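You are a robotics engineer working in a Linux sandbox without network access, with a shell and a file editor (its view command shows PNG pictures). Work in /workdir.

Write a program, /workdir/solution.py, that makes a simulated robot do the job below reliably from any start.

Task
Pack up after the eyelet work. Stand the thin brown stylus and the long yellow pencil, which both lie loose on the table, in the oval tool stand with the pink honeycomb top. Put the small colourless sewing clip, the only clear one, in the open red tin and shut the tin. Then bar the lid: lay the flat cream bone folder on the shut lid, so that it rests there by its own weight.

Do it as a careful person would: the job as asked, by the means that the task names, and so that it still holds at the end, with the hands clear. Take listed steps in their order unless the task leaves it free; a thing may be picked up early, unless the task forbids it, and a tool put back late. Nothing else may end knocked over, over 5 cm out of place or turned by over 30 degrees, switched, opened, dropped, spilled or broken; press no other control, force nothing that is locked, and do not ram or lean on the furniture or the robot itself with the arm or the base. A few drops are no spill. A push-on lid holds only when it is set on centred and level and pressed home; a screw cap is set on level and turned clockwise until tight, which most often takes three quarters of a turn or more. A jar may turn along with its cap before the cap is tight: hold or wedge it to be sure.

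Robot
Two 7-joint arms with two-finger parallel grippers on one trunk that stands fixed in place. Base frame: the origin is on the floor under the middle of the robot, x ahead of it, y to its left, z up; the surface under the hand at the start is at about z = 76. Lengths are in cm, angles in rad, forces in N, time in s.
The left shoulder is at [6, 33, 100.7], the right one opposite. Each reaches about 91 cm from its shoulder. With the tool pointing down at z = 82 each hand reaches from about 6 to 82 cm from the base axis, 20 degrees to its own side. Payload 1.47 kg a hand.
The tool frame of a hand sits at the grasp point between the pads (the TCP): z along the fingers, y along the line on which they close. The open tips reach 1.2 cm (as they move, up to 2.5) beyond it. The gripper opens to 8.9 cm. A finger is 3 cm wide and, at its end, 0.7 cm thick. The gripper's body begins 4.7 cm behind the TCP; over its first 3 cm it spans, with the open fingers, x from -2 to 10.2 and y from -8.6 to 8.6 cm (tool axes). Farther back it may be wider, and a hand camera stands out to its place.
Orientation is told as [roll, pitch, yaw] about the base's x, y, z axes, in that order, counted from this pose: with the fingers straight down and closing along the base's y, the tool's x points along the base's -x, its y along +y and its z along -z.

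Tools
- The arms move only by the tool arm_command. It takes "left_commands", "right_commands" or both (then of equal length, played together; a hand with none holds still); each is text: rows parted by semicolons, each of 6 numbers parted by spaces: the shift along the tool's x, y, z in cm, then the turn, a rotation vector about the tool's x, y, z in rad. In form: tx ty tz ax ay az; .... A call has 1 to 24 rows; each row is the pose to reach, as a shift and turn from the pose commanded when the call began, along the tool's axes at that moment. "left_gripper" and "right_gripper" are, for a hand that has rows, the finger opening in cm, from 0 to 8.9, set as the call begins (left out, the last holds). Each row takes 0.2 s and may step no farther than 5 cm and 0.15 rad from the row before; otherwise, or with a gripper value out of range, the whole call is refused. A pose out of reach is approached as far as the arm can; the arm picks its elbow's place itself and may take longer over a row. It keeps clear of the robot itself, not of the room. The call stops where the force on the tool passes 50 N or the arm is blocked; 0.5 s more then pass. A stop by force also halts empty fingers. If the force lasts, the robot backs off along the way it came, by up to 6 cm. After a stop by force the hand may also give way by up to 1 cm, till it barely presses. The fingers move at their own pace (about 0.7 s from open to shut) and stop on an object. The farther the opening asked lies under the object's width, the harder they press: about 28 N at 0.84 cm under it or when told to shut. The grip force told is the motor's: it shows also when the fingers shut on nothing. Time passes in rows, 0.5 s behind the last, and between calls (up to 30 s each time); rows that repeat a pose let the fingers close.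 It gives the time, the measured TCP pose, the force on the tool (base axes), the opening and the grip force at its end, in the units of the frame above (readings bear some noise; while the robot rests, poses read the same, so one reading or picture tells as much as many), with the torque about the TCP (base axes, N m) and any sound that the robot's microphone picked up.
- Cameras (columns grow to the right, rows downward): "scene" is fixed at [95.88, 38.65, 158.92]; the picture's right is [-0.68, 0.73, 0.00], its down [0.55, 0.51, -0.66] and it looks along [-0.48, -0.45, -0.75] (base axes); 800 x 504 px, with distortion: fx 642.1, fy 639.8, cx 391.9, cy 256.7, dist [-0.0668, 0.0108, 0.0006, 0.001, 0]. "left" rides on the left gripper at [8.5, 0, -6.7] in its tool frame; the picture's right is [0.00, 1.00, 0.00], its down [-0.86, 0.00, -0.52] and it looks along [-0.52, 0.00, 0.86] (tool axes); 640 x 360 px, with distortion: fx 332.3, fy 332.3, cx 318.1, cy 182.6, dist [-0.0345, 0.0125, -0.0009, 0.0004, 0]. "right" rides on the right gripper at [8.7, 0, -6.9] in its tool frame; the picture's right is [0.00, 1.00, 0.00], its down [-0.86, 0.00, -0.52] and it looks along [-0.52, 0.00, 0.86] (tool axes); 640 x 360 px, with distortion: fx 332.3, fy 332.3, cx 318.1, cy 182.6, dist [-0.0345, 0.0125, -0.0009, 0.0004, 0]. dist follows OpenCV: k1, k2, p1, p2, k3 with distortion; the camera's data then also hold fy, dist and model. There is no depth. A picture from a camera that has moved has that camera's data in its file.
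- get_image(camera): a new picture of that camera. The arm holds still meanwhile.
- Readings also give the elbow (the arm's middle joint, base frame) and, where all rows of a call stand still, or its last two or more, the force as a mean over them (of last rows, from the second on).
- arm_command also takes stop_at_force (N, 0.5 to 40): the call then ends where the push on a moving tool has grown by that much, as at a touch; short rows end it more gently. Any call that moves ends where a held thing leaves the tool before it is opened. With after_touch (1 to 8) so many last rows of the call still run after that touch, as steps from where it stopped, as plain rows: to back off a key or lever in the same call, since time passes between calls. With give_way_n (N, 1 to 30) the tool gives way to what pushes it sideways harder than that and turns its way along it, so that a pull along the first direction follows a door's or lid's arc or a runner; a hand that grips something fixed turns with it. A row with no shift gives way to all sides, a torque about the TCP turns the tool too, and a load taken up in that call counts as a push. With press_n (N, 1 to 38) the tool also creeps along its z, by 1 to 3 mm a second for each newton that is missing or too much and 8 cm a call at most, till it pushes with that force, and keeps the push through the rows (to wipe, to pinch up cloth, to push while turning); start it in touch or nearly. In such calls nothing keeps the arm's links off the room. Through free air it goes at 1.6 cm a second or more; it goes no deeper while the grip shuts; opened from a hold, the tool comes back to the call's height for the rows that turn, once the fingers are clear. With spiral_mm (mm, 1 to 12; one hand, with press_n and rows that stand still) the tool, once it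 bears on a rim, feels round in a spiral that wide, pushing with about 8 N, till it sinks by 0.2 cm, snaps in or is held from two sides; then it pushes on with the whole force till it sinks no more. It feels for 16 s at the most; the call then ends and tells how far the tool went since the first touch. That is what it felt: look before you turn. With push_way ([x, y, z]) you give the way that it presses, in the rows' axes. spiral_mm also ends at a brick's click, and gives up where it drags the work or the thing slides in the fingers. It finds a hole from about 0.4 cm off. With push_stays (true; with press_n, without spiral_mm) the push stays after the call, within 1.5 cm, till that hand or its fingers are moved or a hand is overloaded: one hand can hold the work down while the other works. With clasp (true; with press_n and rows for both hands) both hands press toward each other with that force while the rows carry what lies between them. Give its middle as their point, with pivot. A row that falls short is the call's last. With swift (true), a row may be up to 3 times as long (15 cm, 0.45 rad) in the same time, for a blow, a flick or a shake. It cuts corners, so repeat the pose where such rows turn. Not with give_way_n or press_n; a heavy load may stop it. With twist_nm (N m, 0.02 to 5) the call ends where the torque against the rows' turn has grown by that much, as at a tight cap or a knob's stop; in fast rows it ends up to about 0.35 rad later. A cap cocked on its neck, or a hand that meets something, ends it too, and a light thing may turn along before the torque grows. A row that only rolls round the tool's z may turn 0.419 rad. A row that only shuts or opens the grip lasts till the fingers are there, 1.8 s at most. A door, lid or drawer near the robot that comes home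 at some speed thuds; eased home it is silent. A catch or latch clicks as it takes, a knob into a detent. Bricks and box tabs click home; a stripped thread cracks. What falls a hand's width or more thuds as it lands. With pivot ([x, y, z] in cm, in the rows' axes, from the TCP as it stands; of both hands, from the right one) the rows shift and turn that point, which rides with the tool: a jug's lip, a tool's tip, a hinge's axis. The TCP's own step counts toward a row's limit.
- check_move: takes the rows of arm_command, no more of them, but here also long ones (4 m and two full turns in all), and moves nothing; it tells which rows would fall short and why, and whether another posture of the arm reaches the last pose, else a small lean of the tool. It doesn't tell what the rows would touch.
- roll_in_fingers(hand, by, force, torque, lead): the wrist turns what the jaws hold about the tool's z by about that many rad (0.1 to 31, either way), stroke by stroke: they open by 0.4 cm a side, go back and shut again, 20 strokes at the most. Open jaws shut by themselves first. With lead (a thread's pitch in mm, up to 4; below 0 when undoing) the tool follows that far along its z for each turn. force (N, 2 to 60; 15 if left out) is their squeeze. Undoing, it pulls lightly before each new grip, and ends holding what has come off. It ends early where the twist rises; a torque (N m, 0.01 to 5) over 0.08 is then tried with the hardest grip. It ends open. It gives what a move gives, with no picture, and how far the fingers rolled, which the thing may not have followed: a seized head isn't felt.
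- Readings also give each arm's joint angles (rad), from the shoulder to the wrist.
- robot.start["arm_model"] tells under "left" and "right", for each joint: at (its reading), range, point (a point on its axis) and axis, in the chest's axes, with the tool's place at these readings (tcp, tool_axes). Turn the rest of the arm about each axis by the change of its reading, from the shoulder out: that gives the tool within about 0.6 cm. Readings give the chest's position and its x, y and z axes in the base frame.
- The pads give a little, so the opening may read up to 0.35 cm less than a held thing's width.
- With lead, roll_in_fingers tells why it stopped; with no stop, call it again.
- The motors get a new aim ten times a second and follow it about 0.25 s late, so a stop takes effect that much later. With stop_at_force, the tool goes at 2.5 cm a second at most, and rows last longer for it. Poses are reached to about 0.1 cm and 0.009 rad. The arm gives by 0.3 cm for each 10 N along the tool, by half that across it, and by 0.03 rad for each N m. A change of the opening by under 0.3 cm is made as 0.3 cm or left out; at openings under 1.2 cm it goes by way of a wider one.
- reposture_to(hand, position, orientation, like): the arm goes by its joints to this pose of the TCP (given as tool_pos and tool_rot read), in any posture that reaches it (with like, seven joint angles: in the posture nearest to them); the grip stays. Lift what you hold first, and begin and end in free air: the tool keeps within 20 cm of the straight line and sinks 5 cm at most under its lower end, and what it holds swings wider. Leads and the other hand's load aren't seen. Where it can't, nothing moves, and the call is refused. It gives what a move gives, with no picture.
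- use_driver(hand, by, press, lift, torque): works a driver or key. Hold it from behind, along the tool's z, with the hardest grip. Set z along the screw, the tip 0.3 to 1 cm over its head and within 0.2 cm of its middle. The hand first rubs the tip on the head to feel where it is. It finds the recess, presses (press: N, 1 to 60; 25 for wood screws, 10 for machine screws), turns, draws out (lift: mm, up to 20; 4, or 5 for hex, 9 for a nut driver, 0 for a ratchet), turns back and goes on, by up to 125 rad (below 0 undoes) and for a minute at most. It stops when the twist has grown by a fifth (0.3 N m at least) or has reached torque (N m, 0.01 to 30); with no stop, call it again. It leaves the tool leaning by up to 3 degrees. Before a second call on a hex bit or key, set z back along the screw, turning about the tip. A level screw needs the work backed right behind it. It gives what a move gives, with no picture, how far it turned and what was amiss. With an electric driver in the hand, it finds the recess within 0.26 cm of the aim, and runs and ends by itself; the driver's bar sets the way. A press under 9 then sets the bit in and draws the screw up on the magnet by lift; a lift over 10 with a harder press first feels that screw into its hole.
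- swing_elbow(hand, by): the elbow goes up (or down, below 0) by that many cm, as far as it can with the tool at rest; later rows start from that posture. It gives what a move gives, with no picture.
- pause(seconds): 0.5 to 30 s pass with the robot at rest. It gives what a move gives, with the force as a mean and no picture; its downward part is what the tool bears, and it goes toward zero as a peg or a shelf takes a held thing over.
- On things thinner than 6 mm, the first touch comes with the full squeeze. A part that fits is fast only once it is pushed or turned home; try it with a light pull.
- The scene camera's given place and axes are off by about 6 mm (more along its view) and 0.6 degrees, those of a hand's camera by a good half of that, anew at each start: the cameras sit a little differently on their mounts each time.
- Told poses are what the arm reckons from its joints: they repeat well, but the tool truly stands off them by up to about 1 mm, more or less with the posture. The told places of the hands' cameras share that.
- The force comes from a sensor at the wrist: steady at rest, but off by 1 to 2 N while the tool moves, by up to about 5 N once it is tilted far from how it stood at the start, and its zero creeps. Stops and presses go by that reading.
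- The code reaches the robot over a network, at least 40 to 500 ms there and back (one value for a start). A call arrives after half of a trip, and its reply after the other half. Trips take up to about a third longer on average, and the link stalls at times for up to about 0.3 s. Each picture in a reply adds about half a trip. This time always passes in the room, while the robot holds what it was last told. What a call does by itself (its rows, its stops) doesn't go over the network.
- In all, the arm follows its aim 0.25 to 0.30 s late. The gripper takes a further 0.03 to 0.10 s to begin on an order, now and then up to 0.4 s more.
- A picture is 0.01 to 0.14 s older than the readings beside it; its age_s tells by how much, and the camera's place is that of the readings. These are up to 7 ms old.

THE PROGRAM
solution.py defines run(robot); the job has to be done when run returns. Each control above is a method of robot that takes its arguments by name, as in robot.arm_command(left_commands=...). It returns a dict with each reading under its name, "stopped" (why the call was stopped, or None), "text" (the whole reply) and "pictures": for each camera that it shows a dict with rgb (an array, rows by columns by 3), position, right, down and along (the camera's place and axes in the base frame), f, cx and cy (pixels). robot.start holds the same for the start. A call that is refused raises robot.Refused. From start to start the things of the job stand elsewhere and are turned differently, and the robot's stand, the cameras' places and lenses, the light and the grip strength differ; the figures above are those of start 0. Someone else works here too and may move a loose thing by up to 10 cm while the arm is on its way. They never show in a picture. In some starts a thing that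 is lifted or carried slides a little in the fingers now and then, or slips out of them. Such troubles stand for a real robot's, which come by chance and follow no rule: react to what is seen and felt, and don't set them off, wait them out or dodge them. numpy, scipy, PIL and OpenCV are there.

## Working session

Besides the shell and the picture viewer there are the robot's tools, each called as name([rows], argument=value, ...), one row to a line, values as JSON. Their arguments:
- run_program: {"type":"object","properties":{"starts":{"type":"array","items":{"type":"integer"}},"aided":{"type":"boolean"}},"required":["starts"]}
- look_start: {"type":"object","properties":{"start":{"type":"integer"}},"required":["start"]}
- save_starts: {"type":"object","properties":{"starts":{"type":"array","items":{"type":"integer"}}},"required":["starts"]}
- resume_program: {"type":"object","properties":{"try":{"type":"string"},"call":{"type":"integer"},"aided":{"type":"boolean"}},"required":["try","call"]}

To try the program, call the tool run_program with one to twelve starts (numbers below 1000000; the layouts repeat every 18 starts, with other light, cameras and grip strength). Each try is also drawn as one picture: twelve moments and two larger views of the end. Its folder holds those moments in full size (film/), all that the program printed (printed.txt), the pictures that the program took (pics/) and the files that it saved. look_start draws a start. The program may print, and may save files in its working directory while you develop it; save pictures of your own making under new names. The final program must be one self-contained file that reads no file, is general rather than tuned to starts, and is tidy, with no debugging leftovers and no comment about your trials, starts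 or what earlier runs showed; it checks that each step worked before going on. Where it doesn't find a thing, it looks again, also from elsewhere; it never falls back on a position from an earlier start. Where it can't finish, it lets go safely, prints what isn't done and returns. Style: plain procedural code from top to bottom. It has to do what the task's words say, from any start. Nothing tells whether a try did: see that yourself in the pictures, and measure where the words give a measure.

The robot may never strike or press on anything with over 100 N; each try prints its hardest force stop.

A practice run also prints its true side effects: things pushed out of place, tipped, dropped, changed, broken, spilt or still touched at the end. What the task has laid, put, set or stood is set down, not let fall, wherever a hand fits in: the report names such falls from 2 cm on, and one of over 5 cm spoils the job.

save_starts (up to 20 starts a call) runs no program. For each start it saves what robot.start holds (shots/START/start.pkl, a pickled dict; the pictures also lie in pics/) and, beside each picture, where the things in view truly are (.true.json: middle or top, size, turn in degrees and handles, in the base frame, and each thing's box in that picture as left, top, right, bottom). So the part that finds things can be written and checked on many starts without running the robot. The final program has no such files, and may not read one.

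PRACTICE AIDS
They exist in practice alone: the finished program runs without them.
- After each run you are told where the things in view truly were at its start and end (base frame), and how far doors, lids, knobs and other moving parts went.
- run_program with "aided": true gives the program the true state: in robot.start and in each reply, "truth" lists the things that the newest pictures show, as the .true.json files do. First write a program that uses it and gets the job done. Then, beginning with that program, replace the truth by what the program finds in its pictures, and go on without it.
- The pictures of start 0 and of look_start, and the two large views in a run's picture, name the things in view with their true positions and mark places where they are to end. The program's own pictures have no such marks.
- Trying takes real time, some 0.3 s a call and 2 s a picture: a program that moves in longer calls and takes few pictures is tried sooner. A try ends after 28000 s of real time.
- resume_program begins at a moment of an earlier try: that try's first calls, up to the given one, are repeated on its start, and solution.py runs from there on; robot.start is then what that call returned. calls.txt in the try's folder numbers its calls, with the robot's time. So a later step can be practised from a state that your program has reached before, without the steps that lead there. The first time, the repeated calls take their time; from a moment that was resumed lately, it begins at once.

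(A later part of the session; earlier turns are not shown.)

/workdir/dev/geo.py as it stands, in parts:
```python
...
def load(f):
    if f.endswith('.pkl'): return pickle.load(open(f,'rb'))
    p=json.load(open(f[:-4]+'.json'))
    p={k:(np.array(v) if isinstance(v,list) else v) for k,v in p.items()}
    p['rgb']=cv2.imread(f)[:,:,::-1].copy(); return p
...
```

```bash
cd /workdir; cat > dev/show.py <<'E'
# show.py out cols scale crop(x0,y0,x1,y1|-) files...
import sys,pickle,cv2,numpy as np
out,cols,scale,crop=sys.argv[1],int(sys.argv[2]),float(sys.argv[3]),sys.argv[4]
ims=[]
for f in sys.argv[5:]:
    im=cv2.imdecode(pickle.load(open(f,'rb'))['raw']['rgb'],1)[:,:,::-1]
    if crop!='-':
        x0,y0,x1,y1=map(int,crop.split(',')); im=im[y0:y1,x0:x1]
    im=cv2.resize(np.ascontiguousarray(im),None,fx=scale,fy=scale,interpolation=cv2.INTER_CUBIC if scale>1 else cv2.INTER_AREA)
    p=f.split('/'); cv2.putText(im,p[-2]+' '+p[-1][:22],(3,12),0,0.4,(0,255,255),1); ims.append(im)
while len(ims)%cols: ims.append(ims[0]*0)
cv2.imwrite(out,np.vstack([np.hstack(ims[i:i+cols]) for i in range(0,len(ims),cols)]))
E
python dev/show.py dev/m0.png 3 2 220,90,460,270 runs/006_start0/p{20,21}_*.pkl runs/006_start5/p{20,24,28,29}_*.pkl runs/006_start3/p*clip_in_tin*.pkl runs/006_start3/p*put_clip-follow*.pkl runs/006_start0/p23*.pkl;  grep -v "^ *[0-9.]* [a-z_/]* [lr] [0-9]" runs/006_start3/printed.txt | cut -c1-200 | grep -v "rod_tip\|fit_rim" | sed -n '22,175p'
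```

```text
  PIC p04_stand_rod-find-look offset [-0.11 -0.21  0.21] real 87
     match ('stand', array([ 49.94, -17.99,   1.58]), 1.17)
     fit_lattice (array([ 49.93, -18.  ,   1.58]), -0.12, 0.98)
     fit_lattice (array([ 49.92, -17.86,   4.72]), 0.0, 0.47)
     recognise ('stand', array([ 49.93, -18.  ,   1.58]), ([50.0, -18.0, 77.7], -90.0, 0))
  PIC p05_stand_rod-find-look offset [-0.04 -0.25  0.18] real 94
     match ('stylus', array([ 29.92, -10.79,  -0.  ]), 0.8)
     recognise ('stylus', array([ 31.05, -10.79,  -0.  ]), ([31.0, -10.9, 76.3], -90.0, 90))
     laying_place [ 33.93 -10.     1.62]
     plan ('right', (0, 0, 0), array([ 33.93, -10.  ,   1.62]))
     lower 0.04
     lower 0.01
  PIC p06_stand_rod-find-look offset [-0.14 -0.25  0.29] real 138
     match ('stylus', array([ 34.03, -11.11,   1.62]), 0.97)
     recognise ('stylus', None, ([34.0, -10.0, 76.3], 3.0, 90))
  PIC p07_stand_rod-find-guesses-look offset [-0.14 -0.23  0.31] real 146
     match ('stylus', array([ 34.04, -11.07,   1.62]), 0.97)
  PIC p08_stand_rod-find-look offset [-0.15 -0.22  0.23] real 156
     match ('stylus', array([ 34.08, -10.94,   1.63]), 0.95)
     recognise ('stylus', array([33.92, -8.41,  1.63]), ([34.0, -10.0, 76.3], 3.0, 90))
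  PIC p09_stand_rod-find-look offset [-0.15 -0.22  0.23] real 161
     match ('stylus', array([ 34.08, -10.97,   1.63]), 0.94)
     recognise ('stylus', array([33.94, -8.59,  1.63]), ([34.0, -10.0, 76.3], 3.0, 90))
     lower 0.02
     lower -1.43
  PIC p10_stand_rod-raise_rod-gauge_rod offset [-0.15 -0.22  0.23] real 218
     held_rod_end (array([323.74, 158.94]), ([33.9, -8.6, 82.5], 173.0, 1))
  PIC p11_stand_rod-insert_rod offset [-0.15 -0.22  0.23] real 228
     held_rod_end (array([324.04, 159.1 ]), ([49.5, -15.8, 86.9], 173.0, 1))
     fit_lattice (array([ 50.15, -18.01,   1.57]), -0.02, 0.97)
     fit_lattice (array([ 50.15, -17.98,   1.57]), 0.01, 0.97)
  PIC p12_rod_stands-look offset [-0.15 -0.22  0.23] real 256
  PIC p13_rod_stands-look offset [-0.15 -0.22  0.23] real 260
     match ('stand', array([ 49.87, -17.87,   1.59]), 1.14)
     fit_lattice (array([ 49.85, -17.85,   1.58]), -0.26, 0.89)
     fit_lattice (array([ 49.84, -17.7 ,   4.72]), 0.02, 0.47)
     recognise ('stand', array([ 49.85, -17.85,   1.58]), ([50.0, -18.0, 77.7], -90.0, 0))
     standing_rod ('stylus', (array([ 49.84, -15.85,  79.4 ]), array([ 50.84, -15.85,  89.4 ]), np.float32(0.83379525)), ([50.3, -15.9, 82.9], 173.0, 6))
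Done: stand the stylus in the stand
  PIC p14_stand_rod-find-look offset [-0.15 -0.22  0.23] real 271
     match ('stand', array([ 49.92, -17.96,   1.58]), 1.14)
     fit_lattice (array([ 49.92, -17.97,   1.58]), -0.25, 0.93)
     fit_lattice (array([ 49.9 , -17.83,   4.72]), -0.05, 0.48)
     recognise ('stand', array([ 49.92, -17.97,   1.58]), ([50.0, -18.0, 77.7], -90.0, 0))
  PIC p15_stand_rod-find-look offset [-0.15 -0.22  0.23] real 282
     match ('pencil', array([ 31.51, -31.7 ,   0.01]), 0.91)
     recognise ('pencil', array([ 32.55, -31.69,   0.01]), ([32.5, -31.8, 76.4], -90.0, 90))
     laying_place [ 43.92 -35.97   0.85]
     plan ('right', (3, 0, 0), array([ 43.92, -35.97,   0.85]))
     lower 0.03
     lower 0.01
  PIC p16_stand_rod-find-look offset [-0.15 -0.22  0.23] real 332
     match ('pencil', array([ 43.36, -36.56,   0.86]), 0.97)
     recognise ('pencil', None, ([43.9, -36.0, 76.4], -41.0, 90))
  PIC p17_stand_rod-find-guesses-look offset [-0.15 -0.22  0.23] real 338
     match ('pencil', array([ 43.38, -36.56,   0.86]), 0.97)
  PIC p18_stand_rod-find-look offset [-0.15 -0.22  0.23] real 347
     match ('pencil', array([ 43.5 , -36.39,   0.87]), 0.98)
     recognise ('pencil', None, ([43.9, -36.0, 76.4], -41.0, 90))
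  PIC p19_stand_rod-find-guesses-look offset [-0.15 -0.22  0.23] real 359
     match ('pencil', array([ 44.03, -36.06,   0.89]), 0.21)
  PIC p20_stand_rod-find-guesses-look offset [-0.15 -0.22  0.23] real 367
     match ('pencil', array([ 89.84, -27.85,   2.56]), 0.26)
  PIC p21_stand_rod-find-guesses-look offset [ 0.36  0.04 -0.62] real 381
     match ('pencil', array([66.94, 26.02,  1.23]), 0.03)
  PIC p22_stand_rod-find-guesses-look offset [ 0.31  0.05 -0.61] real 391
     match ('pencil', array([81.62, 32.59,  1.52]), 0.23)
  PIC p23_stand_rod-find-guesses-look offset [-0.15 -0.22  0.23] real 405
     match ('pencil', array([ 43.21, -36.7 ,   0.86]), 0.96)
  PIC p24_stand_rod-find-look offset [-0.15 -0.22  0.23] real 414
     match ('pencil', array([ 43.24, -36.69,   0.86]), 0.97)
     recognise ('pencil', array([ 43.82, -36.02,   0.86]), ([43.9, -36.0, 76.4], -41.0, 90))
     lower 0.01
     lower 0.09
  PIC p25_stand_rod-raise_rod-gauge_rod offset [-0.15 -0.22  0.23] real 457
     held_rod_end (array([323.52, 106.46]), ([43.8, -36.0, 83.5], 139.0, 1))
  PIC p26_stand_rod-insert_rod offset [-0.15 -0.22  0.23] real 466
     held_rod_end (array([324.34, 106.57]), ([49.6, -21.2, 87.9], 139.0, 1))
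     fit_lattice (array([ 50.14, -18.11,   1.58]), -0.1, 0.9)
     fit_lattice (array([ 50.23, -17.97,   1.58]), 0.0, 0.9)
  PIC p27_rod_stands-look offset [-0.15 -0.22  0.23] real 492
  PIC p28_rod_stands-look offset [-0.15 -0.22  0.23] real 498
     match ('stand', array([ 49.89, -17.86,   1.58]), 1.11)
     fit_lattice (array([ 49.87, -17.83,   1.58]), -0.22, 0.86)
     fit_lattice (array([ 49.85, -17.7 ,   4.72]), 0.09, 0.46)
     recognise ('stand', array([ 49.87, -17.83,   1.58]), ([50.0, -18.0, 77.7], -90.0, 0))
     standing_rod ('pencil', (array([ 49.89, -21.43,  79.4 ]), array([ 49.65, -21.43,  91.4 ]), np.float32(0.98135364)), ([49.7, -21.4, 83.9], 139.0, 1))
Done: stand the pencil in the stand
  PIC p29_put_clip-find-look offset [ 0.32  0.06 -0.62] real 510
     match ('open tin', array([44.86,  0.01,  1.57]), 1.26)
     recognise ('open tin', array([44.83, -0.03,  1.56]), ([45.0, 0.0, 76.5], -90.0, 0))
     free_spot [-1.12 -2.08  0.  ]
  PIC p30_put_clip-find-look offset [ 0.33  0.05 -0.62] real 518
     match ('clip', array([45.97, 12.02,  1.61]), 0.97)
     recognise ('clip', array([45.97, 12.02,  1.61]), ([66.7, -4.8, 76.5], 4.0, 2))
     plan ('left', (0, 0, 0), array([46.9 , -1.17,  4.71]))
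     lower 0.03
  PIC p31_put_clip-follow offset [ 0.33  0.05 -0.62] real 565
     match ('open tin', array([51.44, 14.51,  3.11]), 0.6)
     recognise ('open tin', array([51.44, 14.51,  3.11]), ([45.0, 0.0, 76.5], -90.0, 0))
  PIC p32_put_clip-follow offset [ 0.33  0.05 -0.62] real 577
     match ('open tin', array([38.62,  4.69,  4.99]), 0.61)
     recognise ('open tin', array([38.62,  4.69,  4.99]), ([45.0, 0.0, 76.5], -90.0, 0))
  PIC p33_put_clip-follow offset [ 0.33  0.05 -0.62] real 592
     match ('open tin', array([44.73, -2.02,  1.29]), 0.71)
     recognise ('open tin', array([44.73, -2.02,  1.29]), ([45.0, 0.0, 76.5], -90.0, 0))
     lower -0.05
  PIC p34_clip_in_tin-find-look offset [ 0.4   0.09 -0.61] real 637
     match ('open tin', array([44.95, -0.05,  1.56]), 1.23)
     recognise ('open tin', array([44.91, -0.01,  1.56]), ([45.0, 0.0, 76.5], -90.0, 0))
Done: put the clip in the tin
  PIC p35_shut_tin-find-look offset [-0.15 -0.22  0.23] real 656
     match ('open tin', array([44.87, -0.11,  1.57]), 1.22)
     recognise ('open tin', array([44.84, -0.11,  1.58]), ([45.0, 0.0, 76.5], -90.0, 0))
  PIC p36_tin_is_shut-look offset [-0.15 -0.22  0.23] real 702
     match ('open tin', array([44.92, -0.56,  1.57]), 0.32)
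     recognise ('open tin', None, ([45.1, 0.0, 76.5], -90.0, 0))
     match ('shut tin', array([44.99, -0.06,  1.58]), 0.87)
     recognise ('shut tin', array([44.99, -0.06,  1.58]), ([45.1, 0.0, 76.5], -90.0, 0))
Done: shut the tin
  PIC p37_lay_folder-find-look offset [ 0.36  0.09 -0.63] real 716
     match ('folder', array([23.43, 23.21,  1.57]), 0.52)
     recognise ('folder', array([23.43, 23.21,  1.57]), ([68.6, -26.1, 76.5], -174.0, 0))
  PIC p38_lay_folder-find-look offset [ 0.36  0.09 -0.63] real 722
     match ('folder', array([22.56, 20.  ,  1.57]), 0.42)
     recognise ('folder', None, ([68.6, -26.1, 76.5], -174.0, 0))
  PIC p39_lay_folder-find-guesses-look offset [ 0.36  0.09 -0.63] real 726
     match ('folder', array([23.18, 21.65,  1.56]), 0.54)
  PIC p40_lay_folder-find-guesses-look offset [ 0.36  0.09 -0.63] real 731
     match ('folder', array([26.66, 33.6 ,  1.54]), 0.5)
  PIC p41_lay_folder-find-look offset [ 0.36  0.09 -0.63] real 738
     match ('folder', array([22.85, 24.93,  1.55]), 0.47)
     recognise ('folder', None, ([68.6, -26.1, 76.5], -174.0, 0))
  PIC p42_lay_folder-find-guesses-look offset [ 0.36  0.09 -0.63] real 746
     match ('folder', array([59.42, 22.88,  5.25]), 0.27)
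  PIC p43_lay_folder-find-guesses-look offset [-0.15 -0.22  0.23] real 760
     match ('folder', array([ 65.55, -26.25,   0.13]), 0.44)
  PIC p44_lay_folder-find-look offset [-0.15 -0.22  0.23] real 772
     match ('folder', array([ 68.57, -26.05,   0.11]), 0.79)
     recognise ('folder', array([ 68.57, -26.05,   0.11]), ([68.6, -26.1, 76.5], -174.0, 0))
  PIC p45_lay_folder-find-look offset [-0.15 -0.22  0.23] real 787
     match ('folder', array([ 68.54, -26.1 ,   0.11]), 0.8)
     recognise ('folder', array([ 68.54, -26.1 ,   0.11]), ([68.6, -26.1, 76.5], -174.0, 0))
     plan ('right', (np.float64(3.0), 0, 0), array([44.99, -0.06,  7.08]))
     lower 0.05
  PIC p46_lay_folder-follow offset [-0.15 -0.22  0.23] real 847
     match ('shut tin', array([45.04,  0.07,  1.59]), 0.62)
     recognise ('shut tin', array([45.04,  0.07,  1.59]), ([45.1, 0.0, 76.5], -90.0, 0))
     lower 0.15
  PIC p47_folder_on_lid-look offset [-0.15 -0.22  0.23] real 873
     match ('shut tin', array([45.2 , -0.18,  1.59]), 0.68)
     recognise ('shut tin', array([45.2 , -0.18,  1.59]), ([45.3, -0.2, 76.5], -90.0, 0))
     match ('folder', array([45.17, -0.08,  3.95]), 0.7)
     recognise ('folder', array([45.17, -0.08,  3.95]), ([45.3, -0.1, 77.6], -134.0, 1))
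```

View /workdir/dev/m0.png

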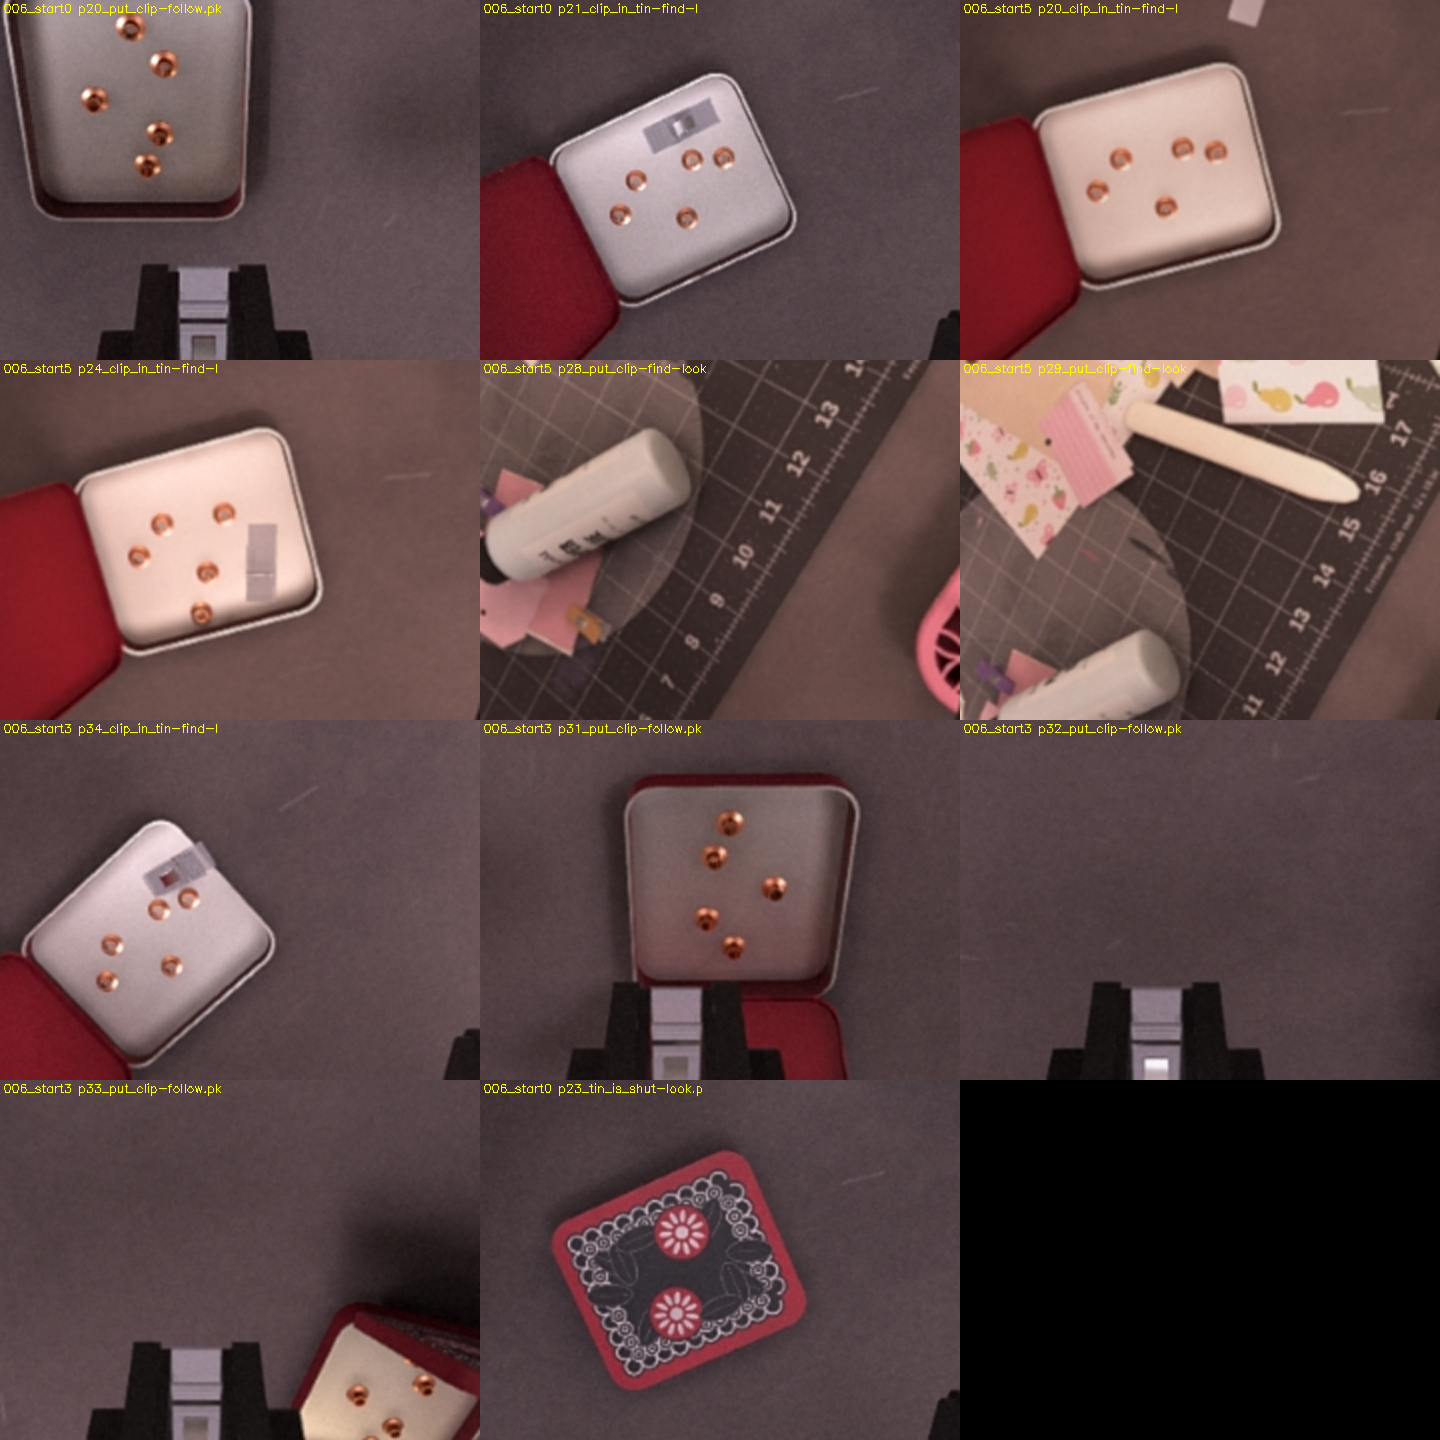

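```bash
cd /workdir && cat src/a_head.py src/b_vision.py
```

```text
"""Pack up after the eyelet work: stylus and pencil into the stand, clip into the tin, lid shut, folder on the lid.

Lengths are in cm and angles in rad. A thing's place is (x, y, yaw) on the table. A hand's pose is
(x, y, z, spin, lean x, lean y): spin is the side on which its camera stands, lean is the way in
which the fingers point, with the angle from the vertical as its length.
"""
from types import SimpleNamespace

import cv2
import numpy as np
from scipy import ndimage, optimize
from scipy.spatial.transform import Rotation

# The table and the things
TABLE = 76.0
AREA, CELL = np.array([[20.0, -55.0], [95.0, 55.0]]), 0.5     # the part of the room that is searched and mapped
CLUTTER_TOP = TABLE + 5.0
STAND_TOP, STAND_FLOOR = TABLE + 3.4, TABLE + 0.4
HOLES = [(0.4 + 1.8 * k, 0.3) for k in (-2, -1, 0, 1)]        # the whole diamond holes, in the stand's axes
TIN_RIM, TIN_TOP, HINGE, LID_OPEN = TABLE + 1.0, TABLE + 1.15, 3.7, np.radians(115)
RODS = {"stylus": {"length": 13.0, "cone": 2.27, "width": 0.56, "grip": 8.5},
        "pencil": {"length": 15.0, "cone": 1.77, "width": 0.72, "grip": 8.8}}
BOXES = {"stylus": [(0, 13.0, 0.56, 0.6)],                    # how far along the thing, length, width, height
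         "pencil": [(0, 15.0, 0.72, 0.7)],
         "clip": [(0, 2.7, 1.0, 0.7)],
         "folder": [(0, 14.5, 1.85, 0.8)],
         "stand": [(0, 10.3, 5.3, 3.4)],
         "open tin": [(0, 7.4, 6.5, 1.0), (4.6, 1.6, 6.5, 4.5), (6.2, 1.6, 6.5, 7.9)],
         "shut tin": [(0, 7.4, 6.5, 1.15)]}

# The robot
SIDE = {"left": 1, "right": -1}
SHOULDER = {hand: np.array([6.0, 33.0 * side, 100.7]) for hand, side in SIDE.items()}
CAMERA, VIEW = np.array([8.6, 0.0, -6.8]), np.array([-0.52, 0.0, 0.854])                    # in the tool's axes
FINGER_END, FINGER_HALF, OPEN = 2.52, 1.5, 8.9
FINGER_EDGES = [((1.5, 0.75, -0.5), (1.5, 0.75, 0.8)), ((1.5, 0.6, 0.94), (1.5, 0.3, 0.94)),  # an open finger's outline,
                ((0.9, 0, 0.98), (-0.9, 0, 0.98)), ((-1.42, 0, 0.6), (-1.42, 0, -1.0))]       # with y from its pad
UP = np.array([0, 0, 1.0, 0, 0, 0])
SLANT, GAP = np.pi / 4, 1.4
SEARCH = [np.array(spot) for spot in ((46.0, 20.0), (44.0, -16.0), (70.0, -6.0), (68.0, 22.0))]
TRIES = 6

job = SimpleNamespace()


class Trouble(Exception):
    """A step didn't go as it should; it is begun again from a new look."""



# ---------------------------------------------------------------- geometry

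def heading(angle):
    return np.array([np.cos(angle), np.sin(angle)])


def wrap(angle):
    return (angle + np.pi) % (2 * np.pi) - np.pi


def on_thing(place, along, across, z):
    """Points given in a thing's own axes, in the base frame."""
    along, across, z = np.broadcast_arrays(along, across, z)
    c, s = heading(place[2])
    return np.stack([place[0] + along * c - across * s, place[1] + along * s + across * c, z], -1)


def distance(a, b):
    return np.hypot(*(a[:2] - b[:2]))


def in_thing(place, xy):
    d = np.asarray(xy)[..., :2] - place[:2]
    return d @ heading(place[2]), d @ heading(place[2] + np.pi / 2)


def outline(along, across, length, width, corner):
    """Signed distance from a rounded rectangle, negative inside."""
    u, v = np.abs(along) - length / 2 + corner, np.abs(across) - width / 2 + corner
    return np.hypot(np.maximum(u, 0), np.maximum(v, 0)) + np.minimum(np.maximum(u, v), 0) - corner


def grid(half_along, half_across, step):
    n, m = round(half_along / step), round(half_across / step)
    return np.meshgrid(np.arange(-n, n + 1) * step, np.arange(-m, m + 1) * step, indexing="ij")


def ramp(value, low, high):
    return np.clip((value - low) / (high - low), 0, 1)


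def improve(score, start, steps):
    """Climbs from start to the nearest top of score."""
    start = np.array(start, float)
    simplex = np.vstack([start, start + np.diag(steps)])
    best = optimize.minimize(lambda q: -score(q), start, method="Nelder-Mead",
                             options={"initial_simplex": simplex, "xatol": 2e-3, "fatol": 1e-4, "maxfev": 400})
    return best.x, -best.fun


# ---------------------------------------------------------------- pictures

def project(pic, points):
    """Pixels of points in the base frame; what lies far outside the view lands far outside the picture."""
    d = np.asarray(points, float) - pic["position"]
    depth = np.maximum(d @ pic["along"], 0.1)
    x, y = np.clip(d @ pic["right"] / depth, -2, 2), np.clip(d @ pic["down"] / depth, -2, 2)
    k1, k2, p1, p2, k3 = pic["dist"]
    r = x * x + y * y
    gain = 1 + r * (k1 + r * (k2 + r * k3))
    return np.stack([pic["cx"] + pic["f"] * (x * gain + 2 * p1 * x * y + p2 * (r + 2 * x * x)),
                     pic["cy"] + pic["fy"] * (y * gain + p1 * (r + 2 * y * y) + 2 * p2 * x * y)], -1)


def at_height(pic, pixel, z):
    """The point at height z that a pixel shows."""
    matrix = np.array([[pic["f"], 0, pic["cx"]], [0, pic["fy"], pic["cy"]], [0, 0, 1]])
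    x, y = cv2.undistortPoints(np.array([[pixel]], float), matrix, np.array(pic["dist"], float)).ravel()
    ray = x * pic["right"] + y * pic["down"] + pic["along"]
    return pic["position"] + ray * (z - pic["position"][2]) / ray[2]


def sample(image, pixels):
    return ndimage.map_coordinates(image, [pixels[..., 1], pixels[..., 0]], output=np.float32, order=1)


def log_colours(rgb):
    return np.log(cv2.GaussianBlur(rgb.astype(np.float32), (0, 0), 0.6) + 4)


def prepare(raw, table_colour, offset, tcp, axes, opening):
    """A hand's picture with its camera put right, its colours told against the table's, and its fingers masked."""
    pic = dict(raw, position=raw["position"] + axes @ offset)
    r, g, b = np.moveaxis(log_colours(raw["rgb"]) - table_colour, -1, 0)
    pic.update(light=g, blue=b, red=r - g, yellow=g - b)
    seen = np.ones(g.shape, np.uint8)
    end = np.interp(opening, [3, 5, OPEN], [FINGER_END, 2.3, 1.25]) + 0.2
    for side in (-1, 1):
        corners = [(x, side * (opening / 2 + y), z) for x in (-1.7, 1.7)
                   for y, z in ((-0.1, end), (1.0, end), (-0.1, end - 5.5), (3.0, end - 5.5))]
        cv2.fillConvexPoly(seen, cv2.convexHull(project(pic, tcp + np.array(corners) @ axes.T).astype(np.int32)), 0)
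    pic["seen"] = seen.astype(np.float32)
    return pic


def camera_offset(shots):
    """How far a hand's camera sits off its told place, from the outline of the open fingers.

    The fingers are dark and stay put, so the brightest of several pictures shows them best.
    """
    raw, tcp, axes, opening = shots[-1]
    bright = np.max([log_colours(shot[0]["rgb"]).mean(2) for shot in shots], 0)
    t = np.linspace(0, 1, 10)[:, None]
    lines = [(np.array(a) + t * np.subtract(b, a) + [0, opening / 2, 0]) * [1, side, 1] for side in (-1, 1) for a, b in FINGER_EDGES]
    points = tcp + np.array(lines) @ axes.T
    way = np.diff(project(raw, points[:, [0, -1]]), axis=1)
    out = way[..., ::-1] * [1, -1] / np.linalg.norm(way, axis=-1, keepdims=True) * np.repeat([1, -1], len(FINGER_EDGES))[:, None, None]

    def contrast(offset, reach):
        pixels = project(raw, points - axes @ offset)
        return np.tanh((sample(bright, pixels + reach * out) - sample(bright, pixels - reach * out)) / 0.7).mean()

    offset = max(np.stack(np.meshgrid(*[np.arange(-0.9, 1, 0.3)] * 3), -1).reshape(-1, 3), key=lambda o: contrast(o, 6))
    for reach in (6, 3, 1):
        offset, _ = improve(lambda o: contrast(o, reach), offset, [0.03 * reach] * 3)
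    return offset


def top_view(pic, z, step, around=None, radius=None):
    """The picture laid out on the level plane at height z: rows run along x, columns along y."""
    low, high = AREA if around is None else (around[:2] - radius, around[:2] + radius)
    x, y = np.meshgrid(np.arange(low[0], high[0], step), np.arange(low[1], high[1], step), indexing="ij")
    pixels = project(pic, np.stack([x, y, np.full_like(x, z)], -1))
    view = {key: sample(pic[key], pixels) for key in ("light", "red", "yellow", "seen")}
    view.update(low=low, step=step, seen=view["seen"] > 0.99)
    return view


def in_view(view, values, points):
    return sample(values, (points[..., 1::-1] - view["low"][::-1]) / view["step"])


def narrow(view, values, width):
    """By how much the values stand out as something narrower than width."""
    size = int(width / view["step"]) // 2 * 2 + 1
    disc = cv2.getStructuringElement(cv2.MORPH_ELLIPSE, (size, size))
    values = cv2.GaussianBlur(values, (0, 0), 0.6)
    return values - cv2.morphologyEx(np.where(view["seen"], values, np.float32(9)), cv2.MORPH_OPEN, disc)


def bare_table(pic):
    """The cells of the map that the picture shows as bare table."""
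    view = top_view(pic, TABLE, CELL / 2)
    light, red, yellow = (cv2.GaussianBlur(view[key], (0, 0), 0.8) for key in ("light", "red", "yellow"))
    even = ndimage.maximum_filter(light, 5) - ndimage.minimum_filter(light, 5) < 0.16
    plain = even & view["seen"] & (np.abs(light) < 0.45) & (np.abs(red) < 0.12) & (np.abs(yellow) < 0.16)
    return ndimage.binary_opening(ndimage.binary_closing(plain), iterations=3)[::2, ::2]


# ---------------------------------------------------------------- what the things look like
# Each look is a list of (clue, zone, weight): the mean of a clue (0 to 1) over a zone in the thing's axes.

def rod_zones(clue, name):
    body, width = RODS[name]["length"] - RODS[name]["cone"], RODS[name]["width"]
    return [(clue, lambda a, b: outline(a, b, body, width, 0.1) < -0.05, 1),
            (clue, lambda a, b: np.abs(outline(a, b, body, width, 0.1) - 0.55) < 0.25, -1)]


def pencil_look(v):
    return rod_zones(ramp(narrow(v, v["yellow"], 1.8), 0.1, 0.5) * ramp(v["yellow"], 0.35, 0.6), "pencil")


def stylus_look(v):
    brown = ramp(narrow(v, v["red"] + v["yellow"], 1.5), 0.06, 0.24) * ramp(v["light"], 0.15, -0.1)
    return rod_zones(brown * ramp(v["red"], 0.6, 0.45) * ramp(v["yellow"], 0.4, 0.25) * ramp(v["yellow"], -0.08, 0.02), "stylus")


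def clip_look(v):
    pale = ramp(narrow(v, v["light"], 2.2), 0.1, 0.35)
    clear = pale * ramp(np.abs(v["red"] + 0.09), 0.2, 0.11) * ramp(np.abs(v["yellow"] + 0.03), 0.16, 0.09)
    return [(clear, lambda a, b: outline(a, b, 2.7, 1.0, 0.1) < 0, 1),
            (pale, lambda a, b: np.abs(outline(a, b, 2.7, 1.0, 0.1) - 0.45) < 0.3, -1.5),
            (ramp(np.abs(v["light"]), 0.4, 0.7), lambda a, b: np.abs(outline(a, b, 2.7, 1.0, 0.1) - 0.9) < 0.6, -0.6)]


def folder_edge(along, across):
    """Signed distance from the folder's outline; its pointed end lies towards +along."""
    half = 0.9 * np.sqrt(np.clip(1 - (np.maximum(along - 4.6, 0) / 2.75) ** 2, 0, 1))
    return np.maximum(outline(along, across, 14.5, 1.8, 0.6), np.abs(across) - half)


def folder_look(v):
    bright = ramp(v["light"], 0.25, 0.55)
    cream = bright * ramp(v["yellow"], 0.0, 0.06) * ramp(v["yellow"], 0.3, 0.22) * ramp(v["red"], 0.1, 0.02)
    return [(cream, lambda a, b: folder_edge(a, b) < -0.05, 1),
            (bright, lambda a, b: np.abs(folder_edge(a, b) - 0.35) < 0.25, -1)]


def tin_edge(along, across):
    """Signed distance from the tin's rim; its hinge lies towards +along."""
    return outline(along, across, 7.25, 6.35, 0.8)


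def open_tin_look(v):
    pale = ramp(v["light"], -0.15, 0.45) * ramp(v["red"], 0.25, 0.05)
    red = ramp(v["red"], 0.4, 0.7)
    return [(pale, lambda a, b: tin_edge(a, b) < -0.3, 0.7),
            (pale, lambda a, b: np.abs(tin_edge(a, b) - 0.6) < 0.35, -0.7),
            (red, lambda a, b: (np.abs(a - 4.4) < 0.5) & (np.abs(b) < 2.3), 0.6),
            (red, lambda a, b: tin_edge(a, b) < -0.3, -1),
            (red, lambda a, b: (np.abs(tin_edge(a, b) - 1.0) < 0.4) & (a < 2), -0.6)]


def shut_tin_look(v):
    red = ramp(v["red"], 0.25, 0.45)
    return [(red, lambda a, b: np.abs(tin_edge(a, b) + 0.15) < 0.22, 1),
            (red, lambda a, b: np.abs(tin_edge(a, b) + 0.9) < 0.3, -0.7),
            (red, lambda a, b: np.abs(tin_edge(a, b) - 0.6) < 0.3, -0.7)]


def stand_edge(along, across):
    return outline(along, across, 10.3, 5.3, 2.65)


def stand_look(v):
    rosy = ramp(v["red"], 0.08, 0.2)
    pink = rosy * ramp(v["light"], -0.1, 0.2)
    return [(pink, lambda a, b: np.abs(stand_edge(a, b) + 0.33) < 0.25, 1),
            (ramp(v["light"], 0.2, -0.3) * rosy, lambda a, b: stand_edge(a, b) < -0.8, 0.5),
            (pink, lambda a, b: stand_edge(a, b) < -0.8, -0.5),
            (rosy, lambda a, b: np.abs(stand_edge(a, b) - 0.6) < 0.3, -0.7)]


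# name: look, height of what is seen, half size, angles to try, least score in a close look, distance for that
LOOKS = {"stylus": (stylus_look, TABLE + 0.3, 6.5, np.arange(0, 180, 3), 0.55, 22),
         "pencil": (pencil_look, TABLE + 0.35, 7.7, np.arange(0, 180, 3), 0.55, 23),
         "clip": (clip_look, TABLE + 0.55, 3.0, np.arange(0, 180, 12), 0.55, 20),
         "folder": (folder_look, TABLE + 0.7, 8.0, np.arange(0, 360, 5), 0.5, 27),
         "open tin": (open_tin_look, TABLE + 0.6, 6.2, np.arange(0, 360, 8), 0.6, 24),
         "shut tin": (shut_tin_look, TIN_TOP, 5.8, np.arange(0, 180, 6), 0.4, 24),
         "stand": (stand_look, STAND_TOP, 6.3, np.arange(0, 180, 6), 0.7, 24)}


def match(pic, name, around, radius, z=None):
    """The place within radius of around at which the picture looks most like the thing, and the score of that."""
    look, height, half, angles = LOOKS[name][:4]
    z = height if z is None else z
    view = top_view(pic, z, 0.15 if BOXES[name][0][2] < 1.5 else 0.25, around, radius + half)
    parts = [(np.float32(clue * view["seen"]), zone, weight) for clue, zone, weight in look(view)]
    x, y = grid(half, half, view["step"])
    rim = len(x) // 2
    best, place = -9, None
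    for yaw in np.radians(angles):
        a, b = in_thing(np.array([0, 0, yaw]), np.stack([x, y], -1))
        total = sum(cv2.filter2D(clue, -1, np.float32(zone(a, b) * weight / zone(a, b).sum())) for clue, zone, weight in parts)
        _, top, _, (column, row) = cv2.minMaxLoc(total[rim:-rim, rim:-rim])
        if top > best:
            best, place = top, np.append(view["low"] + (np.array([row, column]) + rim) * view["step"], yaw)

    view = top_view(pic, z, 0.06, place, half + 2.5)
    a, b = grid(half, half, 0.09)
    parts = [(cv2.GaussianBlur(np.float32(clue * view["seen"]), (0, 0), 1), a[zone(a, b)], b[zone(a, b)], weight)
             for clue, zone, weight in look(view)]
    return improve(lambda q: sum(weight * in_view(view, clue, on_thing(q, a, b, 0)).mean() for clue, a, b, weight in parts),
                   place, [0.15, 0.15, 0.04])


def rod_point(pic, name, body):
    """From the place of a rod's body: the rod's middle with the yaw towards its point, or None if the ends look alike."""
    rod, z = RODS[name], LOOKS[name][1]
    half, step = (rod["length"] - rod["cone"]) / 2, 0.05
    along = np.arange(half - 5, half + 5, step)
    kernel = np.r_[np.full(30, -1 / 30), np.full(16, 1 / 16), np.zeros(14)]
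    ends = []
    for yaw in (body[2], body[2] + np.pi):
        place = np.append(body[:2], yaw)
        pixels = project(pic, on_thing(place, along[:, None], np.array([-0.75, -0.05, 0.05, 0.75]), z))
        blue = sample(pic["blue"], pixels)
        middle = blue[:, 1:3].mean(1)
        ridge = np.median([middle - blue[:, 0], middle - blue[:, 3], 0 * middle], 0) * (sample(pic["seen"], pixels).min(1) > 0.99)
        steps = ndimage.correlate1d(np.clip(ridge, -0.3, 0.4), kernel, mode="constant")
        k = 40 + np.argmax(steps[40:-30])
        ends.append((ridge[k + 2:k + 16].mean(), on_thing(place, along[k] + rod["cone"] - rod["length"] / 2, 0, 0), yaw))
    (other, _, _), (shine, middle, yaw) = sorted(ends, key=lambda end: end[0])
    return np.append(middle[:2], wrap(yaw)) if shine > max(other, 0) + 0.06 else None


def lattice(along, across):
    """Brightness of the stand's top: a solid rim round a lattice of overlapping rings."""
    u, v = (along - HOLES[0][0] + 0.9) % 1.8 - 0.9, (across - HOLES[0][1] + 0.9) % 1.8 - 0.9
    rib = np.min([np.abs(np.hypot(u - i, v - j) - 1.275) for i, j in ((1.8, 0), (-1.8, 0), (0, 1.8), (0, -1.8))], 0)
    return np.maximum(ramp(rib, 0.15, 0.01), ramp(stand_edge(along, across), -0.72, -0.58))


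def fit_lattice(pic, place):
    """The stand's exact place near the given one, by how much the picture shows its top too high, and the fit's score."""
    a, b = grid(5.2, 2.7, 0.07)
    keep = (stand_edge(a, b) < -0.3) & (sample(pic["seen"], project(pic, on_thing(place, a, b, STAND_TOP))) > 0.99)
    if keep.sum() < 2500:
        return place, 0.0, 0.0
    a, b = a[keep], b[keep]
    model = lattice(a, b) - lattice(a, b).mean()
    model /= np.linalg.norm(model)
    image = np.exp(pic["light"])
    sight = (np.append(place[:2], STAND_TOP) - pic["position"]) / (STAND_TOP - pic["position"][2])

    def score(q):
        values = sample(image, project(pic, on_thing(q, a, b, STAND_TOP) + sight * q[3]))
        return values @ model / (np.linalg.norm(values - values.mean()) + 1e-6)

    shifts = np.stack(grid(0.9, 0.9, 0.15), -1).reshape(-1, 2)
    best, fit = improve(score, max((np.r_[place[:2] + d, place[2], 0] for d in shifts), key=score), [0.08, 0.08, 0.02, 0.15])
    return best[:3], best[3], fit


def fit_rim(pic, place):
    """The open tin's exact place, from the thin bright line of its rim."""
    view = top_view(pic, TIN_RIM, 0.04, place, 6.5)
    line = cv2.GaussianBlur(np.float32(ramp(narrow(view, view["light"], 0.45), 0.03, 0.4) * view["seen"]), (0, 0), 1.5)
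    a, b = grid(4, 3.5, 0.04)
    keep = (np.abs(tin_edge(a, b)) < 0.03) & (a < 3.2)

    def score(q):
        return in_view(view, line, on_thing(q, a[keep], b[keep], 0)).mean()

    shifts = np.stack(grid(0.6, 0.6, 0.1), -1).reshape(-1, 2)
    return improve(score, max((place + [dx, dy, turn] for dx, dy in shifts for turn in (-0.06, 0, 0.06)), key=score), [0.05, 0.05, 0.02])


def recognise(pic, name, around, radius, z=None):
    """The thing's exact place, or None if the picture doesn't show it within radius of around."""
    place, score = match(pic, name, around, radius, z)
    if score < LOOKS[name][4]:
        return None
    if name in RODS:
        return rod_point(pic, name, place)
    if name == "stand":
        place, _, fit = max((fit_lattice(pic, place + [0, 0, turn]) for turn in (0, np.pi)), key=lambda f: f[2])
        return place if fit > 0.55 else None
    if name == "open tin":
        exact, fit = fit_rim(pic, place)
        return exact if fit > 0.25 else place
    return place


def held_rod_end(pic, name, tip, way):
    """The pixel at which the body of a held rod ends, sought along the line on which the rod is thought to lie."""
    points = tip + (np.arange(-2.6, 1.8, 0.02)[:, None] - RODS[name]["cone"]) * way
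    profile = np.mean([sample(pic["blue"], project(pic, points + across * pic["right"])) for across in (-0.08, 0, 0.08)], 0)
    steps = ndimage.correlate1d(profile, np.r_[np.full(15, -1 / 15), 0, np.full(15, 1 / 15)], mode="nearest")
    first = np.argmax(steps > max(0.12, 0.35 * steps.max()))
    end = first + np.argmax(steps[first:first + 20])
    return project(pic, points[end]) if steps[end] > 0.12 else None


def standing_rod(pics, name, stand):
    """The foot and the top of the line out of the stand on which all the pictures show the rod, and the score of that."""
    a, b = grid(4.5, 2.0, 0.4)
    feet = on_thing(stand, a, b, STAND_TOP)[stand_edge(a, b) < -0.6]
    x, y = grid(0.36, 0.36, 0.02)
    ways = np.stack([x, y, np.ones_like(x)], -1).reshape(-1, 3)
    rise = RODS[name]["length"] - (STAND_TOP - STAND_FLOOR)
    clues = [cv2.GaussianBlur(np.float32(LOOKS[name][0](dict(pic, step=0.085, seen=pic["seen"] > 0))[0][0]), (0, 0), 1) for pic in pics]

    def scores(foot):
        points = foot + np.linspace(2, rise - 0.8, 10)[:, None, None] * ways
        return np.min([sample(clue, project(pic, points)).mean(0) for pic, clue in zip(pics, clues)], 0)

    table = np.array([scores(foot) for foot in feet])
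    foot, way = np.unravel_index(table.argmax(), table.shape)
    return feet[foot], feet[foot] + rise * ways[way], table.max()


def eyelets(pic, tin):
    """The points of the tin's floor, in its own axes, that eyelets cover."""
    a, b = grid(3.5, 3.0, 0.08)
    copper = sample(pic["red"] + pic["yellow"], project(pic, on_thing(tin, a, b, TABLE + 0.4)))
    inside = tin_edge(a, b) < -0.6
    covered = ndimage.binary_opening(inside & (copper > np.median(copper[inside]) + 0.22))
    return np.column_stack([a[covered], b[covered]])


def free_spot(covered):
    """The place in the tin's own axes at which the clip has the most room between the eyelets and the walls."""
    a, b = grid(3.7, 3.2, 0.08)
    taken = tin_edge(a, b) > -0.15
    taken[tuple(np.round((covered - [a[0, 0], b[0, 0]]) / 0.08).astype(int).T)] = True
    room = ndimage.distance_transform_edt(~taken, 0.08)
    x, y = grid(1.9, 1.9, 0.08)
    best = []
    for yaw in np.arange(0, np.pi, np.pi / 12):
        shape = outline(*in_thing(np.array([0, 0, yaw]), np.stack([x, y], -1)), 3.3, 1.0, 0.3) < 0
        least = cv2.erode(room, shape.astype(np.uint8), borderValue=0)
        k = np.argmax(cv2.GaussianBlur(least, (0, 0), 2))
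        best.append((least.flat[k], a.flat[k], b.flat[k], yaw))
    return np.array(max(best)[1:])
```

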